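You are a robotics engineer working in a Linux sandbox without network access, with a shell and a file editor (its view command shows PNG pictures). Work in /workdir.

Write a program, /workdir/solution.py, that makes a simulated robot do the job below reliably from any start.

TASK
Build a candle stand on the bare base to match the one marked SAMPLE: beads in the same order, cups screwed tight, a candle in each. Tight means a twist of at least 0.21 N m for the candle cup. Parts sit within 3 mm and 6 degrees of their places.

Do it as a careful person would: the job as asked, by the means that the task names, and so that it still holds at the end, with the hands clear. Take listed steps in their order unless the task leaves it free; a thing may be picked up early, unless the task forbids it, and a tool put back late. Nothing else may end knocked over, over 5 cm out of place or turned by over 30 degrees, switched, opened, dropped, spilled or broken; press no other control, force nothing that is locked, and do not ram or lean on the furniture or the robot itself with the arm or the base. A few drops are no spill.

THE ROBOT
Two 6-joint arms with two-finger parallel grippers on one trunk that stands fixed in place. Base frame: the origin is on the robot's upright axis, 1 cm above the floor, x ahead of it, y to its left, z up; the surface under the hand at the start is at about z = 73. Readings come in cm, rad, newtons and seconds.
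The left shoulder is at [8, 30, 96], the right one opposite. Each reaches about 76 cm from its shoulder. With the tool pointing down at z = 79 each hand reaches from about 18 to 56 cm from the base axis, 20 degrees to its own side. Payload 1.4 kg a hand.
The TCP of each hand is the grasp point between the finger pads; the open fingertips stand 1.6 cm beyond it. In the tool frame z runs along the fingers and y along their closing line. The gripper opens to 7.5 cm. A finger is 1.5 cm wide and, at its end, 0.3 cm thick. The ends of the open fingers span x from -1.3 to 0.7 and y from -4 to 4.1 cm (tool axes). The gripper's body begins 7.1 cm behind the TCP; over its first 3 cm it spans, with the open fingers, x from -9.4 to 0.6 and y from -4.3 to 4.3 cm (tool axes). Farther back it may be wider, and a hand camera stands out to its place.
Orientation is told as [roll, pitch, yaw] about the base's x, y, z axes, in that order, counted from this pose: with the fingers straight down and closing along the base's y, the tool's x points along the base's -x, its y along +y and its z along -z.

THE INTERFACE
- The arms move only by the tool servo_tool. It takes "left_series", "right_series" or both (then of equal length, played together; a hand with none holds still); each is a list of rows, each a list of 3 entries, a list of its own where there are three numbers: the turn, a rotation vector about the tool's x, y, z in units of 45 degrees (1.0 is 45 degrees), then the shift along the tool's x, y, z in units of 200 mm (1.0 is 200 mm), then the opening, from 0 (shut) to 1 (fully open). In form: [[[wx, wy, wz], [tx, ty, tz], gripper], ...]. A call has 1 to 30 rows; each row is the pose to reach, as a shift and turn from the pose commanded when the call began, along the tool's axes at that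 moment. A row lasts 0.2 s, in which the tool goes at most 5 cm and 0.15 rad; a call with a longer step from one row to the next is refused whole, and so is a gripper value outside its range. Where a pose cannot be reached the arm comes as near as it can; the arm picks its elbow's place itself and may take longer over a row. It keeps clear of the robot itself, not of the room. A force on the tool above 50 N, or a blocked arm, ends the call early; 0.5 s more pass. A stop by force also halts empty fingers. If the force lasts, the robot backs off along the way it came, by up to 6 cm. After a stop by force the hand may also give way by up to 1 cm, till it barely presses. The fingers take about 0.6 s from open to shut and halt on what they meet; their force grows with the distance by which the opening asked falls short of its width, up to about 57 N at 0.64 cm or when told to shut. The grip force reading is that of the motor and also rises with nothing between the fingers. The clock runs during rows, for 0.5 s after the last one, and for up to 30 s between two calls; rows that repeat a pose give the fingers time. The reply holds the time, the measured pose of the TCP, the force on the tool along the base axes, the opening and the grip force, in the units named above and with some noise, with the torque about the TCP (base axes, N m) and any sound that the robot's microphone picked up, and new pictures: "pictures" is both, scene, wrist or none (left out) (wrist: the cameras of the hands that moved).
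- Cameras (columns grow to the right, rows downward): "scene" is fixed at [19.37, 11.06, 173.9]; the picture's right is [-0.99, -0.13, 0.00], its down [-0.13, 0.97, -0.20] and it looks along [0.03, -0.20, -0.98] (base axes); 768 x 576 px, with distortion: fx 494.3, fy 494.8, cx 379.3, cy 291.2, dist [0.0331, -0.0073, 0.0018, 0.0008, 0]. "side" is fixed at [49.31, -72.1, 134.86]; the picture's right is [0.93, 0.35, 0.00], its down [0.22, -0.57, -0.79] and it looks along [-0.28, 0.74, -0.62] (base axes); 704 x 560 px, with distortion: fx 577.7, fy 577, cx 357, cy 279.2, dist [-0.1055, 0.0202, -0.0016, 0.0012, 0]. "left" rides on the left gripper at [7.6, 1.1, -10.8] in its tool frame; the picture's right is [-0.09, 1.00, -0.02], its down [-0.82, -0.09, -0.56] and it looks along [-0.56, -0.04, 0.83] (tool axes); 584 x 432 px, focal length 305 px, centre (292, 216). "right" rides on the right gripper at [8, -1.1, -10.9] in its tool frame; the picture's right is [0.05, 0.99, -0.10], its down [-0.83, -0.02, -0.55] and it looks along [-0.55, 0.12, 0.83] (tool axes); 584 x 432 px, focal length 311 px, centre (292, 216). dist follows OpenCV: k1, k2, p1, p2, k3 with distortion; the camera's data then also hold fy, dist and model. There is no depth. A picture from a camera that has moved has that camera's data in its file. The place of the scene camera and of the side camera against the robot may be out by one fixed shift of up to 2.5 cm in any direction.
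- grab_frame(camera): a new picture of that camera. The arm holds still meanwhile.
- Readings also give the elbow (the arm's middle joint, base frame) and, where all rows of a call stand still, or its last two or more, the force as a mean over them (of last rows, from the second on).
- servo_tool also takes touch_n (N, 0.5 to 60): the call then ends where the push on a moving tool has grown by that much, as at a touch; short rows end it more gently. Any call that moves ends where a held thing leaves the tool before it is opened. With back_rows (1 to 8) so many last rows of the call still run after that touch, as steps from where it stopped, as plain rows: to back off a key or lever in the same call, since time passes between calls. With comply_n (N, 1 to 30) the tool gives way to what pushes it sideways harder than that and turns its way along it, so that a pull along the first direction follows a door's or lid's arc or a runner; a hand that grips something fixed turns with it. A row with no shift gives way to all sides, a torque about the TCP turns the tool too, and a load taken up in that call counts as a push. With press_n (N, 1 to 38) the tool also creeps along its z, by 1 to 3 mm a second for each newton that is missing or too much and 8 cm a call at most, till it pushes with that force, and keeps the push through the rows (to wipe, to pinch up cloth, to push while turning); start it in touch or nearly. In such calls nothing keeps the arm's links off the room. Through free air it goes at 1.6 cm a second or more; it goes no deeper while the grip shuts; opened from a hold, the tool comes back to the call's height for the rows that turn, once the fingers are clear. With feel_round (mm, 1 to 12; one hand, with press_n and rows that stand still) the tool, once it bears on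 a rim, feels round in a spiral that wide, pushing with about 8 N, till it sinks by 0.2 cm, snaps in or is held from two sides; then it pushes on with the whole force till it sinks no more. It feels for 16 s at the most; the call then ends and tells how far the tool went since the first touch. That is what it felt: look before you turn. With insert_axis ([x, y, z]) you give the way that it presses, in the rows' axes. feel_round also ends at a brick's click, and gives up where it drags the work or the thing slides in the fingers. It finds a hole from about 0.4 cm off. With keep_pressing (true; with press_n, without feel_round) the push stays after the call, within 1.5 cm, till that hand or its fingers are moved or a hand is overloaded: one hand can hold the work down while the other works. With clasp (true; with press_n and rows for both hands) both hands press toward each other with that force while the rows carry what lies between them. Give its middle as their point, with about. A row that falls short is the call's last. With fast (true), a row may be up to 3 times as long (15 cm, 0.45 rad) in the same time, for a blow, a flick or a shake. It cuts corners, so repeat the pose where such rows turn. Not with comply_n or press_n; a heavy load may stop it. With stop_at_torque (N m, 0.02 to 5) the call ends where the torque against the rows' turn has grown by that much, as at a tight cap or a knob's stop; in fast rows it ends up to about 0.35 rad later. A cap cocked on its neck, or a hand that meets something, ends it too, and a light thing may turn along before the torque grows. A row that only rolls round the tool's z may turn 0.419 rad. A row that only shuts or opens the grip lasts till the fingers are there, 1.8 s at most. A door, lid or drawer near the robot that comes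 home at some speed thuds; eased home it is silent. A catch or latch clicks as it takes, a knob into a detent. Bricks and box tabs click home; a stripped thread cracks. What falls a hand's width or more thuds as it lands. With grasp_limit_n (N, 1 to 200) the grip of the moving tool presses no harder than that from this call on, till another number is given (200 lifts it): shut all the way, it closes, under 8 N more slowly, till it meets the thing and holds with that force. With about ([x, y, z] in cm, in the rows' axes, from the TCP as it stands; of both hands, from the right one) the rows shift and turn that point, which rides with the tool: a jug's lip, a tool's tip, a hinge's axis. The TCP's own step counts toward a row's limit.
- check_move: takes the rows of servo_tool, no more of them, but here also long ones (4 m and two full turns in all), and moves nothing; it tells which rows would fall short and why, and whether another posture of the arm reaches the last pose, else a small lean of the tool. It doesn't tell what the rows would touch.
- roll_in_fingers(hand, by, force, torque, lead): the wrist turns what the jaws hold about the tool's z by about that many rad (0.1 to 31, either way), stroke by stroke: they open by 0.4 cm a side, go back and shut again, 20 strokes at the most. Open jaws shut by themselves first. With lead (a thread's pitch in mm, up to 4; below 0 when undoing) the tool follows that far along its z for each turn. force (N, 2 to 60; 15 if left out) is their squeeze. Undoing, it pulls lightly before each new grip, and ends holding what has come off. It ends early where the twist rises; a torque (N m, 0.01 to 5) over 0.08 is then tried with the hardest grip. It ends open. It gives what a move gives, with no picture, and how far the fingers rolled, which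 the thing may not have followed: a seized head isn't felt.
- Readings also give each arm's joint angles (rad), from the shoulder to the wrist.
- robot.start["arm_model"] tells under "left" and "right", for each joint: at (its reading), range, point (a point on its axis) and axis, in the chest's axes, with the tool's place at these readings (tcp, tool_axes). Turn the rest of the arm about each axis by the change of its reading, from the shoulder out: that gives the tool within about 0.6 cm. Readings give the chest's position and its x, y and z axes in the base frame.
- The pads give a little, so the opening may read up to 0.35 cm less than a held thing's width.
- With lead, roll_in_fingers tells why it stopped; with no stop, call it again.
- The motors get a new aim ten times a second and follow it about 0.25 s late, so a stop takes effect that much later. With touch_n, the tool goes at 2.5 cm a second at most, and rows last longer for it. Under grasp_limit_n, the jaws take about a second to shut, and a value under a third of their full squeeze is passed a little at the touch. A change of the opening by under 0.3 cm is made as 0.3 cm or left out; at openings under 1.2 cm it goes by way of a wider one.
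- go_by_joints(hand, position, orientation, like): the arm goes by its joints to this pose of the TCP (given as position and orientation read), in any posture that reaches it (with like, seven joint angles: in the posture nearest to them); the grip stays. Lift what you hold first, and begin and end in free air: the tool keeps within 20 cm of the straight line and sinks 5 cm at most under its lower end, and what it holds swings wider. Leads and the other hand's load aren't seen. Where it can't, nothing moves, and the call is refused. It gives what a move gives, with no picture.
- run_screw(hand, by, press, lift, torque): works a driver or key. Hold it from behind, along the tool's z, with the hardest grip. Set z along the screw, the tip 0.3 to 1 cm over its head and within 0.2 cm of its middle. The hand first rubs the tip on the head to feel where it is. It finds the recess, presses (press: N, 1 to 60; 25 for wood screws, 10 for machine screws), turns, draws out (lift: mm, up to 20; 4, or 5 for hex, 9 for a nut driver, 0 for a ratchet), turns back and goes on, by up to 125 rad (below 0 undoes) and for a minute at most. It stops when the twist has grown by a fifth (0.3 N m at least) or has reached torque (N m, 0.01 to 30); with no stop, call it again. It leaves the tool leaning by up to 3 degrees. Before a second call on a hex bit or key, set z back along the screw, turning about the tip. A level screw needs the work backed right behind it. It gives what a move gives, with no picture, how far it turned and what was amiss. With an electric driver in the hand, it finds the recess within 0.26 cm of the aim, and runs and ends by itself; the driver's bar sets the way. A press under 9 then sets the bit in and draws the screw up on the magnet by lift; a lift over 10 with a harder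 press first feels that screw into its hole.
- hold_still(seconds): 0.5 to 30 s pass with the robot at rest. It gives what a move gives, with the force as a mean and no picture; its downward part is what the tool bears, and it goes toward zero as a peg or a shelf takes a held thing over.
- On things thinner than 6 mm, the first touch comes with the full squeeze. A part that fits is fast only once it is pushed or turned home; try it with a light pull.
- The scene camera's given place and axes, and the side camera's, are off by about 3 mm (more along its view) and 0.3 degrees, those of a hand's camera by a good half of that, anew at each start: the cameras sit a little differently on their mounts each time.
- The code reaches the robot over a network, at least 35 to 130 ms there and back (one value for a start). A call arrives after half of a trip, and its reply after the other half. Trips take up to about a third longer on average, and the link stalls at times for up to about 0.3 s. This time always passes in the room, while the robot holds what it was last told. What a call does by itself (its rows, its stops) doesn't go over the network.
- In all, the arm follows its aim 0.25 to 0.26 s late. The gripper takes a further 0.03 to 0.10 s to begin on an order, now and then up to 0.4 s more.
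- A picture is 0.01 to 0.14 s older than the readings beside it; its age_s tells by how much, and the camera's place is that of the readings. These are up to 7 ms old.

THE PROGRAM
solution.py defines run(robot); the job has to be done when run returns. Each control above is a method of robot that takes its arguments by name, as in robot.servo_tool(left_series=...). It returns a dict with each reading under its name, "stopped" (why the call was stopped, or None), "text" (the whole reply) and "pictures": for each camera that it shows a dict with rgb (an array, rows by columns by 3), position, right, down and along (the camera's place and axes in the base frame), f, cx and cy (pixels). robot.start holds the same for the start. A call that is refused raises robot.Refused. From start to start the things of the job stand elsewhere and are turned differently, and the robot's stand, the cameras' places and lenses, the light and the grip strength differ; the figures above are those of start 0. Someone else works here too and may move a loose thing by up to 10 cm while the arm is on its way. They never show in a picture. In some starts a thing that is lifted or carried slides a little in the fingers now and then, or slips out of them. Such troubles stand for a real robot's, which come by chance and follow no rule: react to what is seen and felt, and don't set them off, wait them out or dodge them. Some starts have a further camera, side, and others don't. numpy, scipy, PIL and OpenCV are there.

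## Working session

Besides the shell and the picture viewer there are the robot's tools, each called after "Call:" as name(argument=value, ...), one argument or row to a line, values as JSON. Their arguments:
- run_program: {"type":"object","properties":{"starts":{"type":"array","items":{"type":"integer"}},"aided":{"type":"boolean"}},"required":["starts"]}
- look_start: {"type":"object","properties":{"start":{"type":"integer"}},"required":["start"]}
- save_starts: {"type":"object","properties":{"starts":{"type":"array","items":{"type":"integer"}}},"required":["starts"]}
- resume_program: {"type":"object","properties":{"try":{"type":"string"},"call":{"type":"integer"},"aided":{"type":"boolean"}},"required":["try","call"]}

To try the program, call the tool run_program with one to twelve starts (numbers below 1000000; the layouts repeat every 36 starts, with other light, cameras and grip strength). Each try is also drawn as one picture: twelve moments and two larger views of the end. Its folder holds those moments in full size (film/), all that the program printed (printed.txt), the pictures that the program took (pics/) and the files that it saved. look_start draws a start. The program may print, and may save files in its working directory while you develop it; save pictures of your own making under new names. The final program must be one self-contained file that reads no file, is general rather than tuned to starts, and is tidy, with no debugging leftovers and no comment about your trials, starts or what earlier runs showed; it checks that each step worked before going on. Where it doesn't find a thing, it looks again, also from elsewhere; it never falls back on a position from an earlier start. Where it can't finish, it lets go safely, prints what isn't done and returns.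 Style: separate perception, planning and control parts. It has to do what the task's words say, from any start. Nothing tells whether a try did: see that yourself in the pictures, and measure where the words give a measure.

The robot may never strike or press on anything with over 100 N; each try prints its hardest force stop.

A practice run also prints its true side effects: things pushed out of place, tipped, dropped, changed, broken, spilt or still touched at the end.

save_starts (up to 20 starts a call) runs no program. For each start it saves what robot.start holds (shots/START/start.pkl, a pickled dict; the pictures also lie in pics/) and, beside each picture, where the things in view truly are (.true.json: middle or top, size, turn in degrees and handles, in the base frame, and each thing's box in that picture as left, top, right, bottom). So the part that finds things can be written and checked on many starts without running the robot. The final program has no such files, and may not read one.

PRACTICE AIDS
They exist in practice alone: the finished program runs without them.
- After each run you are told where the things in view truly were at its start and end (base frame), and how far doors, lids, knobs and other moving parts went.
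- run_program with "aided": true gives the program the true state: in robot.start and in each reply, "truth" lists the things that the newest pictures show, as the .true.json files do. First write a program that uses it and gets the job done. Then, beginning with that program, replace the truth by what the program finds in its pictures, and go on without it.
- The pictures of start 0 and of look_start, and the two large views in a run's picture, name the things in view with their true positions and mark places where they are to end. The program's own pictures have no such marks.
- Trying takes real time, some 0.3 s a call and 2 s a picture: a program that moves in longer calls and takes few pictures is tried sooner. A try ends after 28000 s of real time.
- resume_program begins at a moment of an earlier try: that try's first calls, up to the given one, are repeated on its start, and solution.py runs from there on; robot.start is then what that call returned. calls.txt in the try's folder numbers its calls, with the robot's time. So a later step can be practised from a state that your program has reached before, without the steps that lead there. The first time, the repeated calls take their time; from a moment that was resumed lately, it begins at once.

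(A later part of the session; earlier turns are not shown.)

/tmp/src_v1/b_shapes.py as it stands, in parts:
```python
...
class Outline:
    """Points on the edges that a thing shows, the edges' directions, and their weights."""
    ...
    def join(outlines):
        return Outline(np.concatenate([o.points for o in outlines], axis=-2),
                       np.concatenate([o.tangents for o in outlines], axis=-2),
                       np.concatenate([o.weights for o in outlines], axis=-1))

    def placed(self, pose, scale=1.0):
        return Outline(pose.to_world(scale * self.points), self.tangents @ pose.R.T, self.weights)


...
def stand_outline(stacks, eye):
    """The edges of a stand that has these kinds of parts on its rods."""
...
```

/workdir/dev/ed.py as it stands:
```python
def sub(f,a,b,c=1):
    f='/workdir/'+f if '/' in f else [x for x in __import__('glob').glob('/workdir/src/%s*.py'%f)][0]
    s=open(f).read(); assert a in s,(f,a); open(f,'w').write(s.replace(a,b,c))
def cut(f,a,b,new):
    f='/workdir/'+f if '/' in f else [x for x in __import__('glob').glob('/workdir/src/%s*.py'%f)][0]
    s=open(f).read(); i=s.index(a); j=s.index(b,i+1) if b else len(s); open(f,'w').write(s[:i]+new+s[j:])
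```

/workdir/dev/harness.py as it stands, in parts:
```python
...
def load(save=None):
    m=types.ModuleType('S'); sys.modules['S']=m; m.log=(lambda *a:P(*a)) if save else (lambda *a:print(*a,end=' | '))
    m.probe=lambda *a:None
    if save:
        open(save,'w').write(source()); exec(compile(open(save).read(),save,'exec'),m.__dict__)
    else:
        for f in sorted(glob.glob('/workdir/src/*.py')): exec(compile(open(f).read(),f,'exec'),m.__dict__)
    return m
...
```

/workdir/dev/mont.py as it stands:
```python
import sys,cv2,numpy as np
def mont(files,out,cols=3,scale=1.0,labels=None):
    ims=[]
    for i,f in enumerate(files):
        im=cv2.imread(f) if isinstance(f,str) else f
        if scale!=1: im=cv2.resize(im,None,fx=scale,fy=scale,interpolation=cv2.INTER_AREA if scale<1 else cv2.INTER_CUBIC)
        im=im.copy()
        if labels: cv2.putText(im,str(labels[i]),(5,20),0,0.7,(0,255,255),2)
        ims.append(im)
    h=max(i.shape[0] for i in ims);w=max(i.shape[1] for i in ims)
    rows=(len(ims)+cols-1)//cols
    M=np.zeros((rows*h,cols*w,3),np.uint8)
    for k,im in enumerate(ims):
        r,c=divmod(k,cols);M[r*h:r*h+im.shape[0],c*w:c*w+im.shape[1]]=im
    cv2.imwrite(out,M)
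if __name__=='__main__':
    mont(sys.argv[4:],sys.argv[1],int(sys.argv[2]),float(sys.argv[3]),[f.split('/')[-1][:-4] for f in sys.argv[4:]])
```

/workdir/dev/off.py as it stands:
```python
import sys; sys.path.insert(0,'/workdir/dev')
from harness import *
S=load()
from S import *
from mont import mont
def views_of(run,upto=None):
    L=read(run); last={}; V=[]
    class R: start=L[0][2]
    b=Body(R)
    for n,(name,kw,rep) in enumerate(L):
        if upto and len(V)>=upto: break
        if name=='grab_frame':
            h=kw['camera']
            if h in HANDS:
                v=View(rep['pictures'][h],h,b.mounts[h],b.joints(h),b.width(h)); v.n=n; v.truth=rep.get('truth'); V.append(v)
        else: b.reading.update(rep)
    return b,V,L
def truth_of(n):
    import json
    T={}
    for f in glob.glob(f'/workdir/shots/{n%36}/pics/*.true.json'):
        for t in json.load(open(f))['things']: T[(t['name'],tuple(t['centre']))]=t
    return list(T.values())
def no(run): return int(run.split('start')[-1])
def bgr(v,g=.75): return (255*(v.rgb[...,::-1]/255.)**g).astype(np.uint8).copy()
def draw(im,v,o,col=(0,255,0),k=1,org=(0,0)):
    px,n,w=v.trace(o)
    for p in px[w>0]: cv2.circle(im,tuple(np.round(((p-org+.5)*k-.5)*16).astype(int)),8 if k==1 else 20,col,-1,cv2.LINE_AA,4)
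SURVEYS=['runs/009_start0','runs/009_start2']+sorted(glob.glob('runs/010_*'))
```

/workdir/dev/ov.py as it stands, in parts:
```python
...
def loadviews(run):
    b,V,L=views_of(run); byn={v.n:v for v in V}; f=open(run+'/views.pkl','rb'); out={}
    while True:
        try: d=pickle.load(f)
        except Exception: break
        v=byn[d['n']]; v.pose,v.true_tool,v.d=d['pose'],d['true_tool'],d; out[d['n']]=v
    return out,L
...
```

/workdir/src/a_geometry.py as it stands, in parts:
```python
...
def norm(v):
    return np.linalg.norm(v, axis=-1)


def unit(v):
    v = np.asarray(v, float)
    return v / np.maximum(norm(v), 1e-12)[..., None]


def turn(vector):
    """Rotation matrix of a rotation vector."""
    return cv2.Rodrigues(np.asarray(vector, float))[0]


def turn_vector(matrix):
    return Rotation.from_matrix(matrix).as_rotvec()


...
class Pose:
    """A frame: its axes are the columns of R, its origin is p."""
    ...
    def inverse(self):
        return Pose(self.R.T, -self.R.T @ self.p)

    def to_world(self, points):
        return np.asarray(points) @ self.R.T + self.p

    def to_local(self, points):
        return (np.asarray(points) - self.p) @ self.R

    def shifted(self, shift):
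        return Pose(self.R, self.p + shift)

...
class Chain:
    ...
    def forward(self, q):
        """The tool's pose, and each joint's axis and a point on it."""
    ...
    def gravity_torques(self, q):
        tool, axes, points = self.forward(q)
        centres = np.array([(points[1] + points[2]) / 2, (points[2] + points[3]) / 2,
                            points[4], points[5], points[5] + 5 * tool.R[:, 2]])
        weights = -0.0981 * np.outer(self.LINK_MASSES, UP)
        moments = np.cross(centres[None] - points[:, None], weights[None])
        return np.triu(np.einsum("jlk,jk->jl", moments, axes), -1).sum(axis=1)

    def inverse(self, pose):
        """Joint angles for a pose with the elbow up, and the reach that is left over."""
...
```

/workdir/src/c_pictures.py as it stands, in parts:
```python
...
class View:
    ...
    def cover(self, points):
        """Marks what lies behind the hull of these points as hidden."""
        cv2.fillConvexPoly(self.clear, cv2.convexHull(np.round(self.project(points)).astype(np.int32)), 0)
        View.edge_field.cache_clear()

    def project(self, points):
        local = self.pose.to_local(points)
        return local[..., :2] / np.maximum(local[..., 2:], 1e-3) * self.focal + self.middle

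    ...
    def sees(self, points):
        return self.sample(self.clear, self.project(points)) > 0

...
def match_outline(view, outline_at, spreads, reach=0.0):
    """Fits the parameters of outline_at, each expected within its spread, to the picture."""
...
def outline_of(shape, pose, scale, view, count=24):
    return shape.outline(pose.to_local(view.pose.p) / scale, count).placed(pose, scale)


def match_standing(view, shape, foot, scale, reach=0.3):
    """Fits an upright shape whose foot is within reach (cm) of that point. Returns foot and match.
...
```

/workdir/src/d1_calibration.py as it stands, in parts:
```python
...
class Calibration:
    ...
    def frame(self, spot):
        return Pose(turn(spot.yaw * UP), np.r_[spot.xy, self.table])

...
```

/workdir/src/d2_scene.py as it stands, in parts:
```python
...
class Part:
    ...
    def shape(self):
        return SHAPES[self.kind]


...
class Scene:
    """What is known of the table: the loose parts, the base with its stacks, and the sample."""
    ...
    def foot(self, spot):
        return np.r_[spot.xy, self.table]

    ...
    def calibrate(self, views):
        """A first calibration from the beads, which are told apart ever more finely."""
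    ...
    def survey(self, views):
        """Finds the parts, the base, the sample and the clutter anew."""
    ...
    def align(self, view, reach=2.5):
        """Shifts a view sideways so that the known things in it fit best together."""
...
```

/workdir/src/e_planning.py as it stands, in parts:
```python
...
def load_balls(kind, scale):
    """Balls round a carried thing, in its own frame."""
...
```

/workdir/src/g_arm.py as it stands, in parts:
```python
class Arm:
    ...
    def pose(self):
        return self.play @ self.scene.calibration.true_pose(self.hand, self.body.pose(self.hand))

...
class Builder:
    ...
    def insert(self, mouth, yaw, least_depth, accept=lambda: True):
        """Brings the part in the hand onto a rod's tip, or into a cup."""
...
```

View /workdir/view/a.png

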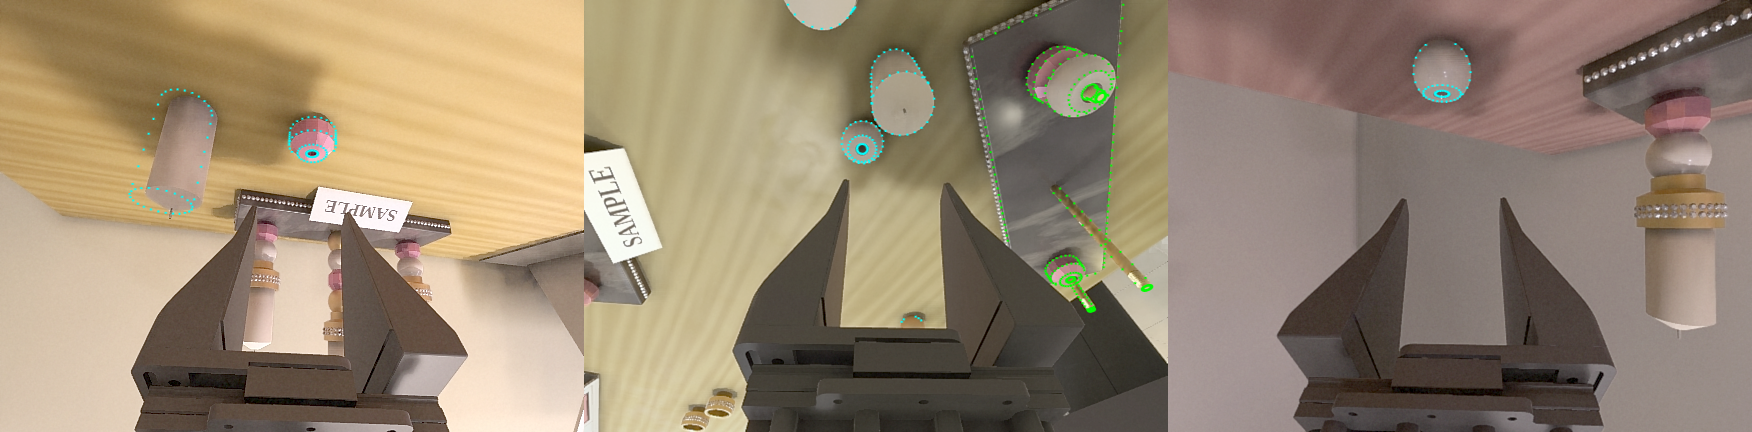

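```bash
cd /workdir && cat > dev/t23.py <<'EOF'
from ov import *
from scipy.optimize import least_squares
def kind_of(t):
    for k,n in (('cup','cup'),('candle','wax'),('pearl','pearl'),('metal','metal'),('crystal','crystal')):
        if n in t['name']: return k
def pnp(v,p0,parts):
    """true camera pose from the true places of upright parts"""
    T=[t for t in v.truth if kind_of(t)]; X=[];U=[]
    for p,pix in parts:
        c=[t for t in T if kind_of(t)==p.kind and norm(p.spot.xy-t['centre'][:2])<3]
        if c: X.append(np.array(c[0]['centre'])+SHAPES[p.kind].height/2*UP*sc.scale-(.35*UP if p.kind=='candle' else 0)); U.append(pix)
    return np.array(X),np.array(U)
r,n=sys.argv[1].split(':'); n=int(n)
D,L=loadviews('runs/'+r); b,V,L=views_of('runs/'+r); v=[v for v in V if v.n==n][0]; W=[w for w in V if w.n<n and w.n not in D][-22:]
sc=Scene(b.chains,74.); sc.stacks=D[n].d['stacks']; sc.calibrate(W); sc.survey(W); c=sc.calibration; print()
ch=b.chains[v.hand]
for w in [w for w in W if w.hand==v.hand][5:9]+[v]:
    rep=L[w.n-1][2]; fk=ch.forward(w.joints)[0]
    print(w.n,'q',w.joints/DEG,'inv',(ch.inverse(w.tool)[0]-w.joints)/DEG,'tool-read',w.tool.p-rep[w.hand+'_position'],'fk',fk.p-w.tool.p,turn_vector(fk.R@w.tool.R.T)/DEG)
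print(L[n][2]['text'][:600]); print({k:x for k,x in L[n][2]['pictures'][v.hand].items()})
for p in sc.parts:
    t=min([t for w in W for t in w.truth if kind_of(t)==p.kind],key=lambda t:norm(p.spot.xy-t['centre'][:2])); print(p.kind,t['centre'],p.spot.xy-t['centre'][:2])
print(sc.table,sc.scale,c.errors[v.hand][12:])
EOF
python3 dev/t23.py 017_start75:219
```

```text
plate True [0.57] | stand 0.39 | plate False [0.64] | stand 0.53 | 
206 q [42.91 23.72 76.2  66.81 87.49 13.01] inv [ 0.02 -0.01 -0.14  0.06  0.13  0.07] tool-read [ 0.03 -0.02  0.01] fk [-0.05 -0.01 -0.07] [-0.    0.17  0.08]
208 q [26.41 24.41 75.69 58.33 86.97 21.77] inv [ 0.02  0.05 -0.07  0.02  0.13  0.05] tool-read [ 0.04 -0.04 -0.05] fk [-0.04  0.01  0.  ] [0.07 0.08 0.08]
210 q [ 5.1  25.5  74.08 58.9  87.78 -0.29] inv [-0.03  0.11 -0.18  0.14  0.07  0.08] tool-read [ 0.03 -0.01 -0.01] fk [-0.03  0.04 -0.  ] [ 0.04 -0.03  0.13]
212 q [-15.53  24.12  76.49  67.9   87.89   3.61] inv [ 0.01  0.02 -0.13  0.13  0.1   0.08] tool-read [-0.02 -0.06 -0.01] fk [-0.    0.03 -0.04] [ 0.09 -0.01  0.09]
219 q [ 20.91  71.1   24.92  80.39  88.18 -97.92] inv [ 0.02 -0.09  0.22 -0.22  0.06  0.01] tool-read [ 0.02 -0.   -0.01] fk [-0.04 -0.01  0.02] [0.01 0.14 0.  ]
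taken
{'position': array([ 62.29, -21.13,  94.61]), 'right': array([-0.85, -0.53, -0.05]), 'down': array([-0.44,  0.65,  0.62]), 'along': array([-0.29,  0.55, -0.79]), 'f': 299.9, 'cx': 292.0, 'cy': 216.0, 'age_s': 0.024, 'file': 'runs/017_start75/pics/251_right.png'}
candle [58.9, -18.6, 78.0] [-0.99 -1.21]
pearl [58.4, -14.3, 75.8] [-0.89 -1.18]
candle [37.9, -2.3, 78.0] [-0.65 -0.67]
candle [64.0, -20.4, 78.0] [-1.01 -1.27]
pearl [33.2, 27.4, 75.8] [-0.03 -0.38]
crystal [46.3, 29.8, 75.8] [ 0.09 -0.63]
metal [42.3, 0.8, 75.8] [-0.57 -0.74]
cup [54.0, 30.2, 76.1] [ 0.1  -0.77]
metal [45.0, 19.7, 75.8] [-0.21 -0.66]
cup [55.6, 37.5, 76.1] [ 0.27 -0.81]
cup [42.6, 12.0, 76.1] [-0.41 -0.61]
cup [42.6, 12.0, 76.1] [ 43.89 -23.26]
cup [55.6, 37.5, 76.1] [29.2   3.39]
74.45845478322613 0.9704537163448193 [ 0.   -0.   -0.   -0.23 -0.05 -0.02  0.   -0.01 -0.    0.04  0.05  0.01]
```

```bash
cd /workdir && cat > dev/t23.py <<'EOF'
from ov import *
ims=[]
for a in sys.argv[1:]:
    r,n=a.split(':'); n=int(n)
    D,L=loadviews('runs/'+r); b,V,L=views_of('runs/'+r); v=[v for v in V if v.n==n][0]; W=[w for w in V if w.n<n and w.n not in D][-22:]
    sc=Scene(b.chains,74.); sc.stacks=D[n].d['stacks']; sc.calibrate(W); sc.survey(W); c=sc.calibration
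    c.aim(v); p0=v.pose; sc.align(v); print()
    os_=[outline_of(p.shape,Pose(np.eye(3),sc.foot(p.spot)),sc.scale,v) for p in sc.parts if v.sees(sc.foot(p.spot))]
    for sp,st in ((sc.base,sc.stacks),(sc.sample,sc.FULL)):
        fr=c.frame(sp); os_.append(stand_outline(st,fr.to_local(v.pose.p)/sc.scale).placed(fr,sc.scale))
    O=Outline.join(os_); ch=b.chains[v.hand]; out=unit((p0.p-ch.shoulder)*[1,1,0]); F=np.array([out,np.cross(UP,out),UP]); best=[]
    p1=v.pose
    for back in (-1,0,1,2):
        v.pose=p1.shifted(-back*p1.R[:,2])
        for it in range(5):
            def mv(x): R=turn(x[:3]); return Pose(R,v.pose.p-R@v.pose.p+x[3:])
            m=match_outline(v,lambda x:O.placed(mv(x)),[.05]*3+[1]*3,6 if it==0 else 0); v.pose=mv(m.change).inverse()@v.pose
        best.append((m.score,v.pose))
    s,v.pose=max(best,key=lambda x:x[0])
    print(r,'%.2f'%s,'shift',F@(v.pose.p-p0.p),'turn',F@turn_vector(v.pose.R@p0.R.T)/DEG,'q',v.joints/DEG,L[n-1][2]['text'][:200].split('left_')[0],L[n-1][2][v.hand+'_force'],L[n-1][2][v.hand+'_wrist_torque'])
    v.d=dict(base=sc.base,table=sc.table,scale=sc.scale,stacks=sc.stacks,parts=sc.parts,load=None); im=bgr(v); draw(im,v,O); ims.append(im)
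mont(ims,'view/a.png',min(3,len(ims)),1)
EOF
python3 dev/t23.py 017_start75:219 017_start48:181 017_start78:243 017_start73:549
```

```text
plate True [0.57] | stand 0.39 | plate False [0.64] | stand 0.53 |    align [1.04 0.78 0.05] 2.19 | 
017_start75 0.60 shift [-1.05 -0.53 -0.21] turn [-0.25  0.63 -0.54] q [ 20.91  71.1   24.92  80.39  88.18 -97.92] t: 353.9
 [-8.8, -2.9, -0.2] [0.05, -0.01, -0.02]
plate True [0.46] | stand 0.43 | plate False [0.65] | stand 0.49 |    align [0.37 0.55 0.9 ] 0.72 | 
017_start48 0.53 shift [-1.4   0.09 -0.06] turn [ 0.78  0.63 -0.08] q [19.31 74.83 24.29 43.6  99.29 19.48] t: 289.2
 [-6.8, -2.7, -1.1] [-0.01, -0.05, 0.06]
plate True [0.46] | stand 0.34 | plate False [0.38 0.51 0.37 0.37 0.35] | stand 0.07 | stand 0.46 | stand 0.03 | stand 0.04 | stand 0.05 |    align [-0.13 -0.15  0.2 ] 1.16 | 
017_start78 0.48 shift [ 0.18 -0.25 -0.5 ] turn [ 0.03 -0.75  1.29] q [25.5  72.99 37.87 14.38 80.9  -5.39] t: 379.5
 [-6.5, 2.7, 0.1] [-0.04, -0.05, 0.01]Traceback (most recent call last):
  File "/workdir/dev/t23.py", line 6, in <module>
    sc=Scene(b.chains,74.); sc.stacks=D[n].d['stacks']; sc.calibrate(W); sc.survey(W); c=sc.calibration
                                                                         ~~~~~~~~~^^^
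  File "/workdir/src/d2_scene.py", line 278, in survey
    self.map = TableMap(views, self.table + PLATE[2], np.array(self.on_table))
               ~~~~~~~~^^^^^^^^^^^^^^^^^^^^^^^^^^^^^^^^^^^^^^^^^^^^^^^^^^^^^^^
  File "/workdir/src/d2_scene.py", line 22, in __init__
    count = np.isfinite(layers[..., 0]).sum(axis=0)
                        ~~~~~~^^^^^^^^
IndexError: index 0 is out of bounds for axis 0 with size 0
```

```bash
cd /workdir && cat > dev/t24.py <<'EOF'
# collects (view, true point, pixel) for a run
from ov import *
def kind_of(t):
    for k,n in (('cup','cup'),('candle','wax'),('pearl','pearl'),('metal','metal'),('crystal','crystal')):
        if n in t['name']: return k
for r in sys.argv[1:]:
    D,L=loadviews('runs/'+r); b,W,L=views_of('runs/'+r,22)
    sc=Scene(b.chains,74.); sc.calibrate(W); sc.survey(W); rows=[]
    for w in W: w.d=dict(parts=sc.parts,table=sc.table,scale=sc.scale,load=None)
    for v in W+list(D.values()):
        d=v.d; obs=[]
        if d['load']: v.cover((v.true_tool@d['load'].pose).to_world(load_balls(d['load'].kind,1.1)[:,:3]))
        for p in d['parts']:
            f=np.r_[p.spot.xy,d['table']]
            c=[t for t in v.truth if kind_of(t)==p.kind and norm(p.spot.xy-t['centre'][:2])<2.8]
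            if not c or not v.sees(f) or norm(f-v.pose.p)>55: continue
            g,m=match_standing(v,p.shape,f,d['scale'],.4)
            if m.score>.42 and m.seen>.8: obs.append((p.kind,c[0]['centre'][:2],v.project(g+d['scale']*p.shape.height*UP)))
        if obs: rows.append(dict(n=v.n,hand=v.hand,q=v.joints,tool=v.tool,mount=v.mount,f=v.focal,mid=v.middle,obs=obs))
    pickle.dump((b.chains,rows,sc.table,sc.calibration.errors),open('/tmp/obs_%s.pkl'%r,'wb')); print(r,len(rows),sum(len(x['obs']) for x in rows))
EOF
python3 dev/t24.py 017_start74 017_start75 017_start41 017_start48 017_start73; cat > dev/t25.py <<'EOF'
from off import *
from scipy.optimize import least_squares
def run(r,hand,use):
    chains,rows,tb,E=pickle.load(open('/tmp/obs_%s.pkl'%r,'rb')); ch=chains[hand]; rows=[x for x in rows if x['hand']==hand]
    SP=dict(off=np.array([1,1.5,1.5,2.5,2.5,2.5])*DEG,sag=np.array([.01,.2,.3,2,2,2])*DEG,cam=np.r_[[.25*DEG]*3,.2,.2,.3],seat=np.r_[np.array([.4,1,.4])*DEG,[.15]*3],gear=np.full(6,.02),link=np.full(6,.4),foc=np.array([.02,.02,3,3]),w=np.array([2,.04]))
    for k in ('gear','link','foc','seat'):
        if k not in use: SP[k]=SP[k]*1e-4
    sp=np.concatenate(list(SP.values())); ix=dict(zip(SP,np.split(np.arange(len(sp)),np.cumsum([len(x) for x in SP.values()]))))
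    for x in rows: x['tq']=ch.gravity_torques(x['q']); x['corr']=ch.forward(x['q'])[0].inverse()@x['tool']; x['X']=np.array([[*o[1],SHAPES[o[0]].height] for o in x['obs']]); x['U']=np.array([o[2] for o in x['obs']])
    def res(z):
        p={k:(z*sp)[i] for k,i in ix.items()}; out=[]
        for x in rows:
            T,ax,pt=ch.forward(x['q']+p['off']+p['sag']*x['tq']+p['gear']*(x['q']-ch.at))
            T=T.shifted(p['link'][0]*unit(pt[2]-pt[1])+p['link'][1]*unit(pt[3]-pt[2])+p['link'][2]*unit((pt[3]-pt[0])*[1,1,0])+p['link'][3]*ax[1]+p['link'][4]*ax[4])
            s=turn(p['seat'][:3]); C=Pose(s,p['seat'][3:]+ch.shoulder-s@ch.shoulder)@T@x['corr']@x['mount']@Pose(turn(p['cam'][:3]),p['cam'][3:])
            l=C.to_local(x['X']*[1,1,1+p['w'][1]]+[0,0,tb+p['w'][0]]); u=l[:,:2]/l[:,2:]
            out.append(((u*x['f']*(1+p['foc'][0]+p['foc'][1]*(u**2).sum(1)[:,None])+x['mid']+p['foc'][2:]-x['U'])*l[:,2:]/x['f']).ravel()/.08)
        return np.r_[np.concatenate(out),z]
    o=least_squares(res,np.zeros(len(sp)),max_nfev=6); p={k:(o.x*sp)[i] for k,i in ix.items()}
    print(r[-2:],hand[0],len(rows),'%-6s rms %.3f'%(use,o.fun[:-len(sp)].std()*.08),'off',p['off']/DEG,'sag',p['sag'][1:5]/DEG,'cam',p['cam'][3:],*[p[k]*({'gear':100,'foc':[100,100,1,1],'seat':[57,57,57,1,1,1]}.get(k,1)) for k in use.split()])
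for r,h in (('017_start74','left'),('017_start75','right'),('017_start41','left'),('017_start48','right')):
    for use in ('','seat','gear','link','foc'): run(r,h,use)
EOF
python3 dev/t25.py
```

```text
plate True [0.56] | stand 0.45 | plate False [0.72] | stand 0.58 | 017_start74 111 219
plate True [0.57] | stand 0.32 | plate False [0.69] | stand 0.59 | 017_start75 52 207
plate True [0.5] | stand 0.28 | plate False [0.4  0.37 0.36 0.56] | stand 0.18 | stand 0.12 | stand 0.11 | stand 0.61 | 017_start41 109 258
plate True [0.47] | stand 0.45 | plate False [0.71] | stand 0.67 | 017_start48 47 172
plate True [0.53] | stand 0.28 | plate False [0.66] | stand 0.60 | 017_start73 115 314
74 l 92        rms 0.243 off [-0.12  2.75 -0.73  0.17  0.37 -2.21] sag [-0.1  -0.01  0.71 10.68] cam [ 0.01 -0.03 -0.23]
74 l 92 seat   rms 0.068 off [ 0.38  0.84  0.18  0.49  1.   -1.65] sag [0.04 0.07 0.4  0.88] cam [ 0.18  0.17 -0.25] [-0.4  -1.18 -0.06  0.48 -0.12 -0.  ]
74 l 92 gear   rms 0.128 off [ 0.66  1.29 -0.89 -0.07  0.92 -1.65] sag [0.02 0.12 1.22 1.32] cam [ 0.15 -0.17  0.12] [-1.84 -0.29  0.73  0.85 -1.17 -0.2 ]
74 l 92 link   rms 0.226 off [-0.45  3.42 -1.22  0.56  1.27 -2.69] sag [-0.13 -0.09  0.78  8.03] cam [ 0.38 -0.16 -0.21] [ 0.42 -0.19 -0.04 -0.79 -0.23 -0.  ]
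74 l 92 foc    rms 0.225 off [-0.2   3.74 -0.9  -0.49  0.36 -2.34] sag [-0.16  0.1   0.29 14.08] cam [-0.27  0.18  0.15] [-1.6  -1.43 -3.58 -2.35]
75 r 35        rms 0.285 off [-0.08  6.37 -5.72  4.76  1.59 -3.09] sag [-0.15  0.18  0.38  1.11] cam [-0.67  0.44 -0.13]
75 r 35 seat   rms 0.118 off [ 0.28  3.79 -2.13  4.57  1.66 -2.46] sag [-0.02 -0.02 -0.07  2.85] cam [-0.13  0.96 -1.04] [ 0.75 -1.85  0.06  0.92  0.02 -0.01]
75 r 35 gear   rms 0.137 off [ 1.28  7.87 -7.65  4.17  1.69 -2.51] sag [-0.5   0.69 -0.01  0.62] cam [-0.42  0.82 -0.7 ] [-2.8   3.24 -0.43 -0.53  0.3  -0.89]
75 r 35 link   rms 0.280 off [ 0.13  7.4  -7.99  4.92  1.46 -2.91] sag [-0.21  0.46 -0.14  1.97] cam [-0.65  0.66 -0.27] [ 0.13  0.5  -0.11 -0.24  0.86  0.  ]
75 r 35 foc    rms 0.282 off [-0.1   7.24 -6.88  4.14  1.63 -3.09] sag [-0.2   0.51 -0.16  1.88] cam [-0.65  0.5   0.  ] [-1.16 -0.22 -0.09 -3.49]
41 l 83        rms 0.122 off [ 0.04  0.96 -0.47  0.05 -0.08 -0.45] sag [-0.   -0.06  0.37  3.1 ] cam [ 0.11  0.03 -0.37]
41 l 83 seat   rms 0.071 off [ 0.08  0.75  0.02 -0.12  0.02 -0.35] sag [ 0.03 -0.04  0.41 -0.16] cam [ 0.16  0.03 -0.19] [-0.03 -1.06 -0.01 -0.02 -0.1   0.  ]
41 l 83 gear   rms 0.088 off [ 0.45  0.78  0.48 -0.68  0.03 -0.34] sag [-0.02 -0.09  0.91 -0.13] cam [ 0.16  0.04 -0.19] [-0.73  0.52  0.09  0.99  0.09 -0.17]
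41 l 83 link   rms 0.120 off [ 0.    1.41 -0.47  0.03 -0.02 -0.49] sag [-0.02 -0.11  0.32  3.33] cam [ 0.12  0.05 -0.42] [ 0.16 -0.07  0.18 -0.06 -0.27 -0.  ]
41 l 83 foc    rms 0.120 off [ 0.01  1.36 -0.62 -0.13 -0.1  -0.57] sag [-0.03 -0.01  0.25  3.37] cam [ 0.06  0.07 -0.27] [-0.57 -0.21 -1.52 -0.25]
48 r 33        rms 0.350 off [ 0.11  8.98 -4.88  5.46  2.41 -1.34] sag [-0.29 -0.31  1.29  5.86] cam [-0.16 -0.52  0.7 ]
48 r 33 seat   rms 0.125 off [ 0.79  3.35 -1.11  3.48  2.43 -1.02] sag [-0.01  0.07  0.69  1.98] cam [-0.06 -0.26  0.29] [ 0.26 -1.82  0.13  1.22  0.02  0.  ]
48 r 33 gear   rms 0.200 off [ 2.37  7.62 -5.56  4.17  2.46 -1.23] sag [-0.22  0.14  0.09  2.96] cam [-0.1   0.19 -0.  ] [-4.   -1.47 -0.91 -1.48 -2.7  -0.39]
48 r 33 link   rms 0.334 off [ 0.14  5.72 -3.74  4.54  2.64 -1.25] sag [-0.14  0.24  0.26  4.29] cam [-0.2  -0.41 -0.13] [ 0.32  0.7   0.08  0.06 -0.4   0.  ]
48 r 33 foc    rms 0.337 off [ 0.25 10.69 -6.21  4.7   2.61 -1.1 ] sag [-0.38  0.07  0.37  6.75] cam [-0.23 -0.16  0.75] [-2.4  -1.5  -0.89 -1.03]
```

```bash
cd /workdir && sed -i 's/\[.15\]\*3\],gear/[2.,2.,.15]],gear/' dev/t25.py && python3 - <<'EOF'
import sys; sys.path.insert(0,'/workdir/dev')
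from ed import *
cut('dev/t25.py',"for r,h in",None,"""for r in ('017_start74','017_start75','017_start41','017_start48','017_start73'):
    for h in HANDS:
        for use in sys.argv[1:]: run(r,h,use)
""")
EOF
python3 dev/t25.py seat "seat gear"
```

```text
74 l 92 seat   rms 0.068 off [ 0.39  0.65  0.25  0.52  1.   -1.64] sag [0.04 0.06 0.4  0.84] cam [ 0.18  0.15 -0.25] [-0.37 -1.11 -0.06  0.51 -0.13 -0.  ]
74 l 92 seat gear rms 0.067 off [ 0.41  1.12  0.28  0.35  1.01 -1.62] sag [-0.04  0.09  0.41  0.14] cam [ 0.19  0.16 -0.19] [-0.31 -1.04 -0.07  0.5  -0.14 -0.  ] [-0.13  0.73 -0.28 -0.29 -0.17 -0.12]
74 r 19 seat   rms 0.116 off [ 0.46  3.12 -1.71  3.78  1.22  3.64] sag [ 0.02 -0.11  0.34  1.76] cam [ 0.   -0.06 -0.27] [ 0.87 -1.85  0.09  0.74 -0.36 -0.  ]
74 r 19 seat gear rms 0.082 off [ 0.27  5.33 -0.59  2.03  1.04  3.46] sag [-0.41  0.05  0.96 -0.82] cam [-0.03 -0.14 -0.  ] [ 0.13 -1.15  0.04  0.69 -0.36 -0.  ] [-1.23  3.35 -1.52  0.31  0.76 -0.31]
75 l 17 seat   rms 0.073 off [ 0.31  0.31  1.09 -0.99  1.33 -0.4 ] sag [ 0.05 -0.01  0.94  0.5 ] cam [0.05 0.06 0.15] [-0.01 -1.39 -0.05  0.01 -0.25 -0.  ]
75 l 17 seat gear rms 0.070 off [ 0.29  0.38  0.76 -0.9   1.32 -0.43] sag [0.06 0.01 0.85 0.12] cam [0.07 0.1  0.26] [-0.02 -1.56 -0.05 -0.14 -0.24 -0.  ] [-0.21 -0.25 -0.15 -0.43 -0.14 -0.43]
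75 r 35 seat   rms 0.118 off [ 0.35  2.94 -1.89  4.77  1.64 -2.39] sag [ 0.   -0.03 -0.21  2.81] cam [-0.08  0.96 -1.12] [ 0.62 -1.46  0.06  1.14  0.   -0.01]
75 r 35 seat gear rms 0.090 off [ 0.6   4.1  -3.25  5.31  1.53 -2.36] sag [-0.32  0.08 -0.6   1.76] cam [-0.16  0.8  -0.69] [ 0.07 -0.83  0.1   0.96  0.09 -0.01] [-0.96  2.27 -1.73 -2.63 -0.42 -0.66]
41 l 83 seat   rms 0.071 off [ 0.08  0.75  0.02 -0.12  0.02 -0.35] sag [ 0.03 -0.04  0.41 -0.19] cam [ 0.16  0.03 -0.2 ] [-0.02 -1.06 -0.01 -0.02 -0.1   0.  ]
41 l 83 seat gear rms 0.070 off [ 0.14  0.55  0.13 -0.08  0.01 -0.32] sag [ 0.09 -0.09  0.42 -0.64] cam [ 0.16  0.03 -0.13] [-0.06 -1.11 -0.02 -0.09 -0.05  0.  ] [-0.13 -0.64 -0.03  0.02  0.53 -0.21]
41 r 26 seat   rms 0.062 off [-0.04 -0.98  0.1  -1.14 -0.27  1.49] sag [ 0.06 -0.06  0.48  0.11] cam [ 0.03  0.03 -0.19] [-0.1  -0.01 -0.01 -0.63 -0.14  0.  ]
41 r 26 seat gear rms 0.061 off [-0.04 -0.33 -0.37 -1.   -0.28  1.48] sag [ 0.01 -0.05  0.43  0.24] cam [ 0.03  0.02 -0.15] [-0.1  -0.   -0.01 -0.72 -0.2   0.  ] [-0.28  0.14 -0.19 -0.39 -0.24 -0.  ]
48 l 14 seat   rms 0.086 off [-0.87  0.56  1.43 -0.22 -2.5   3.61] sag [ 0.05 -0.16  0.51  1.01] cam [-0.02  0.14 -0.08] [-0.11 -1.5   0.14  0.1   0.28 -0.  ]
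48 l 14 seat gear rms 0.078 off [-0.89  0.47  1.8  -1.37 -2.52  3.64] sag [-0.06  0.15 -0.54  0.89] cam [ 0.01  0.07 -0.1 ] [ 0.07 -1.21  0.14  0.42  0.08  0.  ] [ 0.47 -0.03 -1.92 -1.65 -0.79  0.39]
48 r 33 seat   rms 0.124 off [ 0.84  2.31 -0.52  3.46  2.42 -0.98] sag [0.02 0.05 0.56 2.16] cam [-0.03 -0.23  0.16] [ 0.14 -1.36  0.13  1.46  0.04  0.  ]
48 r 33 seat gear rms 0.082 off [ 1.03  3.71 -0.78  4.02  2.23 -1.17] sag [-0.44  0.08 -0.41 -0.89] cam [-0.02 -0.2   0.48] [-0.17 -0.91  0.16  1.66  0.16  0.  ] [-0.71  3.59 -2.88 -3.93  0.78 -0.18]
73 l 95 seat   rms 0.099 off [-0.19 -0.3   0.15  2.47 -1.77 -4.02] sag [ 0.09 -0.03  0.96  2.12] cam [0.2  0.04 0.28] [-0.14 -0.9   0.03  0.9   0.1   0.  ]
73 l 95 seat gear rms 0.092 off [-0.19  0.95  0.19  2.38 -1.76 -4.04] sag [-0.1  -0.08  0.63  0.12] cam [0.18 0.18 0.06] [-0.08 -0.74  0.03  0.91  0.08 -0.  ] [-0.29  1.08 -1.07 -0.97  0.45 -0.05]
73 r 20 seat   rms 0.076 off [-0.34 -0.21  0.77  1.89 -1.89  1.71] sag [0.13 0.02 0.49 1.58] cam [-0.07  0.15 -0.09] [-0.07 -1.56 -0.05  1.17 -0.28 -0.  ]
73 r 20 seat gear rms 0.073 off [-0.16  1.01  0.11  2.22 -1.95  1.71] sag [-0.   -0.01  0.23  1.24] cam [-0.04  0.08 -0.01] [-0.23 -1.37 -0.03  1.03 -0.34 -0.  ] [-0.57  0.21 -0.81 -1.3  -1.13 -0.2 ]
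```

```bash
cd /workdir && python3 - <<'EOF'
import sys; sys.path.insert(0,'/workdir/dev')
from ed import *
sub('dev/t25.py',"seat=np.r_[np.array([.4,1,.4])*DEG,[2.,2.,.15]],","seat=np.r_[np.array([.4,1,.4])*DEG,[.001]*3],shift=np.array([2,2,.1]),tool=np.full(3,2.),k=np.array([1.]),rot=np.full(3,3*DEG),wrot=np.full(3,3*DEG),ang=np.full(6,3*DEG),")
sub('dev/t25.py',"('gear','link','foc','seat')","('gear','link','foc','shift','tool','k','rot','wrot','ang')")
sub('dev/t25.py',"            s=turn(p['seat']","""            T=T.shifted(p['shift']+T.R@p['tool']-p['k'][0]*((T@x['corr']).p-x['tool'].p)); T=Pose(turn(p['wrot']+p['ang']@ax)@T.R@turn(p['rot']),T.p)
            s=turn(p['seat']""")
sub('dev/t25.py',"{'gear':100,","{'gear':100,'rot':57,'wrot':57,'ang':57,")
sub('dev/t25.py',"'cam',p['cam'][3:],","'seat',p['seat'][:2]/DEG,")
cut('dev/t25.py',"for r in ('017",None,"""for r,h in (('017_start74','right'),('017_start75','right'),('017_start48','right'),('017_start73','left')):
    for use in sys.argv[1:]: run(r,h,use)
""")
EOF
python3 dev/t25.py tool k "shift k" "shift tool" "shift wrot" "shift ang"
```

```text
74 r 19 tool   rms 0.138 off [ 0.26  4.53 -3.21  3.93  1.44  3.63] sag [-0.03 -0.    0.6   1.42] seat [ 0.57 -2.74] [-0.01 -0.24  0.11]
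74 r 19 k      rms 0.141 off [ 0.19  3.64 -2.18  3.64  1.26  3.53] sag [-0.02 -0.12  0.73  0.17] seat [ 0.34 -2.64] [-0.17]
74 r 19 shift k rms 0.112 off [ 0.37  1.85 -1.4   3.51  1.09  3.55] sag [-0.01 -0.08  0.18  2.19] seat [ 0.23 -1.15] [ 1.03 -0.13 -0.  ] [-0.53]
74 r 19 shift tool rms 0.116 off [ 0.47  3.16 -1.75  3.83  1.24  3.64] sag [ 0.02 -0.1   0.04  1.55] seat [ 0.85 -1.85] [ 0.76 -0.35 -0.  ] [ 0.2  -0.01 -0.51]
74 r 19 shift wrot rms 0.113 off [ 0.69  2.45 -1.86  4.09  1.57  2.6 ] sag [ 0.01 -0.09  0.41  1.15] seat [ 0.2 -1.2] [ 0.84 -0.45 -0.  ] [ 0.96 -0.29 -0.26]
74 r 19 shift ang rms 0.111 off [ 0.42  3.06 -1.93  5.56  1.01  2.38] sag [-0.02 -0.2   0.37  1.62] seat [ 0.32 -1.21] [ 1.05 -0.16 -0.  ] [ 0.52 -0.63 -0.63 -0.63  0.11  1.76]
75 r 35 tool   rms 0.138 off [-0.04  7.28 -3.11  3.44  1.68 -2.65] sag [-0.11  0.09 -0.01  2.72] seat [ 1.46 -3.66] [-0.47 -0.28 -1.69]
75 r 35 k      rms 0.147 off [ 0.79  7.5  -3.65  3.95  1.65 -2.74] sag [-0.16  0.04  0.69  3.99] seat [ 1.41 -3.5 ] [-0.11]
75 r 35 shift k rms 0.115 off [ 0.15  2.68 -1.94  4.7   1.5  -2.33] sag [-0.08 -0.14  0.42  2.07] seat [-0.11 -0.51] [ 1.42  0.32 -0.  ] [-0.64]
75 r 35 shift tool rms 0.113 off [ 0.23  2.54 -1.71  4.98  1.63 -2.41] sag [ 0.02  0.01 -1.45  0.77] seat [ 0.6  -1.48] [ 1.17  0.09 -0.01] [-0.17 -0.04 -2.81]
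75 r 35 shift wrot rms 0.114 off [-0.05  2.95 -2.22  4.51  1.2  -1.56] sag [-0.01  0.09 -0.09 -0.28] seat [ 0.41 -1.14] [ 1.07  0.21 -0.  ] [-0.22 -0.41  1.5 ]
75 r 35 shift ang rms 0.099 off [ 0.48  3.59 -2.71  6.91  3.22 -0.84] sag [-0.07 -0.13 -0.01  0.77] seat [-0.03 -0.8 ] [ 1.3   0.42 -0.  ] [ 0.31 -0.7  -0.7  -0.7  -1.93 -1.11]
48 r 33 tool   rms 0.150 off [ 0.63  7.05 -3.74  2.79  2.29 -1.12] sag [-0.13  0.17  3.85  7.33] seat [ 0.52 -3.61] [-0.18 -0.18  5.07]
48 r 33 k      rms 0.202 off [ 0.26  3.51 -0.07  2.57  2.47 -1.27] sag [ 0.18 -0.13  0.56 -0.01] seat [ 0.29 -3.6 ] [0.39]
48 r 33 shift k rms 0.116 off [ 0.93  2.1  -1.22  3.71  2.28 -1.19] sag [-0.05  0.08  0.27  1.44] seat [-0.42 -0.68] [1.74 0.32 0.  ] [-0.47]
48 r 33 shift tool rms 0.123 off [ 0.83  2.2  -0.56  3.3   2.38 -0.99] sag [0.02 0.05 1.28 3.65] seat [ 0.1 -1.4] [1.42 0.05 0.  ] [ 0.03 -0.02  1.35]
48 r 33 shift wrot rms 0.121 off [ 1.03  1.36 -0.62  3.93  2.62 -0.88] sag [0.01 0.08 0.45 3.39] seat [-0.37 -0.39] [1.67 0.06 0.  ] [ 0.35 -0.49 -0.93]
48 r 33 shift ang rms 0.116 off [ 1.18  2.14 -0.97  4.72  3.76 -0.02] sag [-0.01  0.08  0.32  2.23] seat [-0.37 -0.74] [1.71 0.27 0.  ] [-1.31 -0.49 -0.49 -0.49 -1.39 -1.91]
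73 l 95 tool   rms 0.130 off [-0.37  4.38 -2.42  1.93 -1.64 -4.05] sag [-0.06  0.2   0.94  4.93] seat [-0.31 -2.65] [-0.32  0.26 -0.09]
73 l 95 k      rms 0.148 off [-0.47  1.39 -0.86  1.84 -1.85 -4.15] sag [0.14 0.02 1.36 0.17] seat [-0.15 -2.17] [0.31]
73 l 95 shift k rms 0.099 off [-0.11 -0.11  0.03  2.47 -1.76 -4.02] sag [ 0.07 -0.03  0.94  1.92] seat [-0.14 -0.89] [0.91 0.11 0.  ] [-0.04]
73 l 95 shift tool rms 0.099 off [-0.19 -0.31  0.16  2.45 -1.77 -3.96] sag [ 0.09 -0.03  0.99  2.17] seat [-0.14 -0.91] [0.9 0.1 0. ] [-0.24  0.19  0.23]
73 l 95 shift wrot rms 0.098 off [-0.17 -0.39  0.3   2.4  -1.8  -3.51] sag [ 0.1  -0.05  0.9   0.74] seat [-0.21 -0.99] [ 0.89  0.11 -0.  ] [0.16 0.08 0.39]
73 l 95 shift ang rms 0.098 off [-0.21 -0.2   0.11  2.53 -2.13 -3.72] sag [ 0.08 -0.03  0.91  0.83] seat [-0.19 -0.9 ] [0.91 0.16 0.  ] [-0.2  -0.02 -0.02 -0.02  0.47 -0.55]
```

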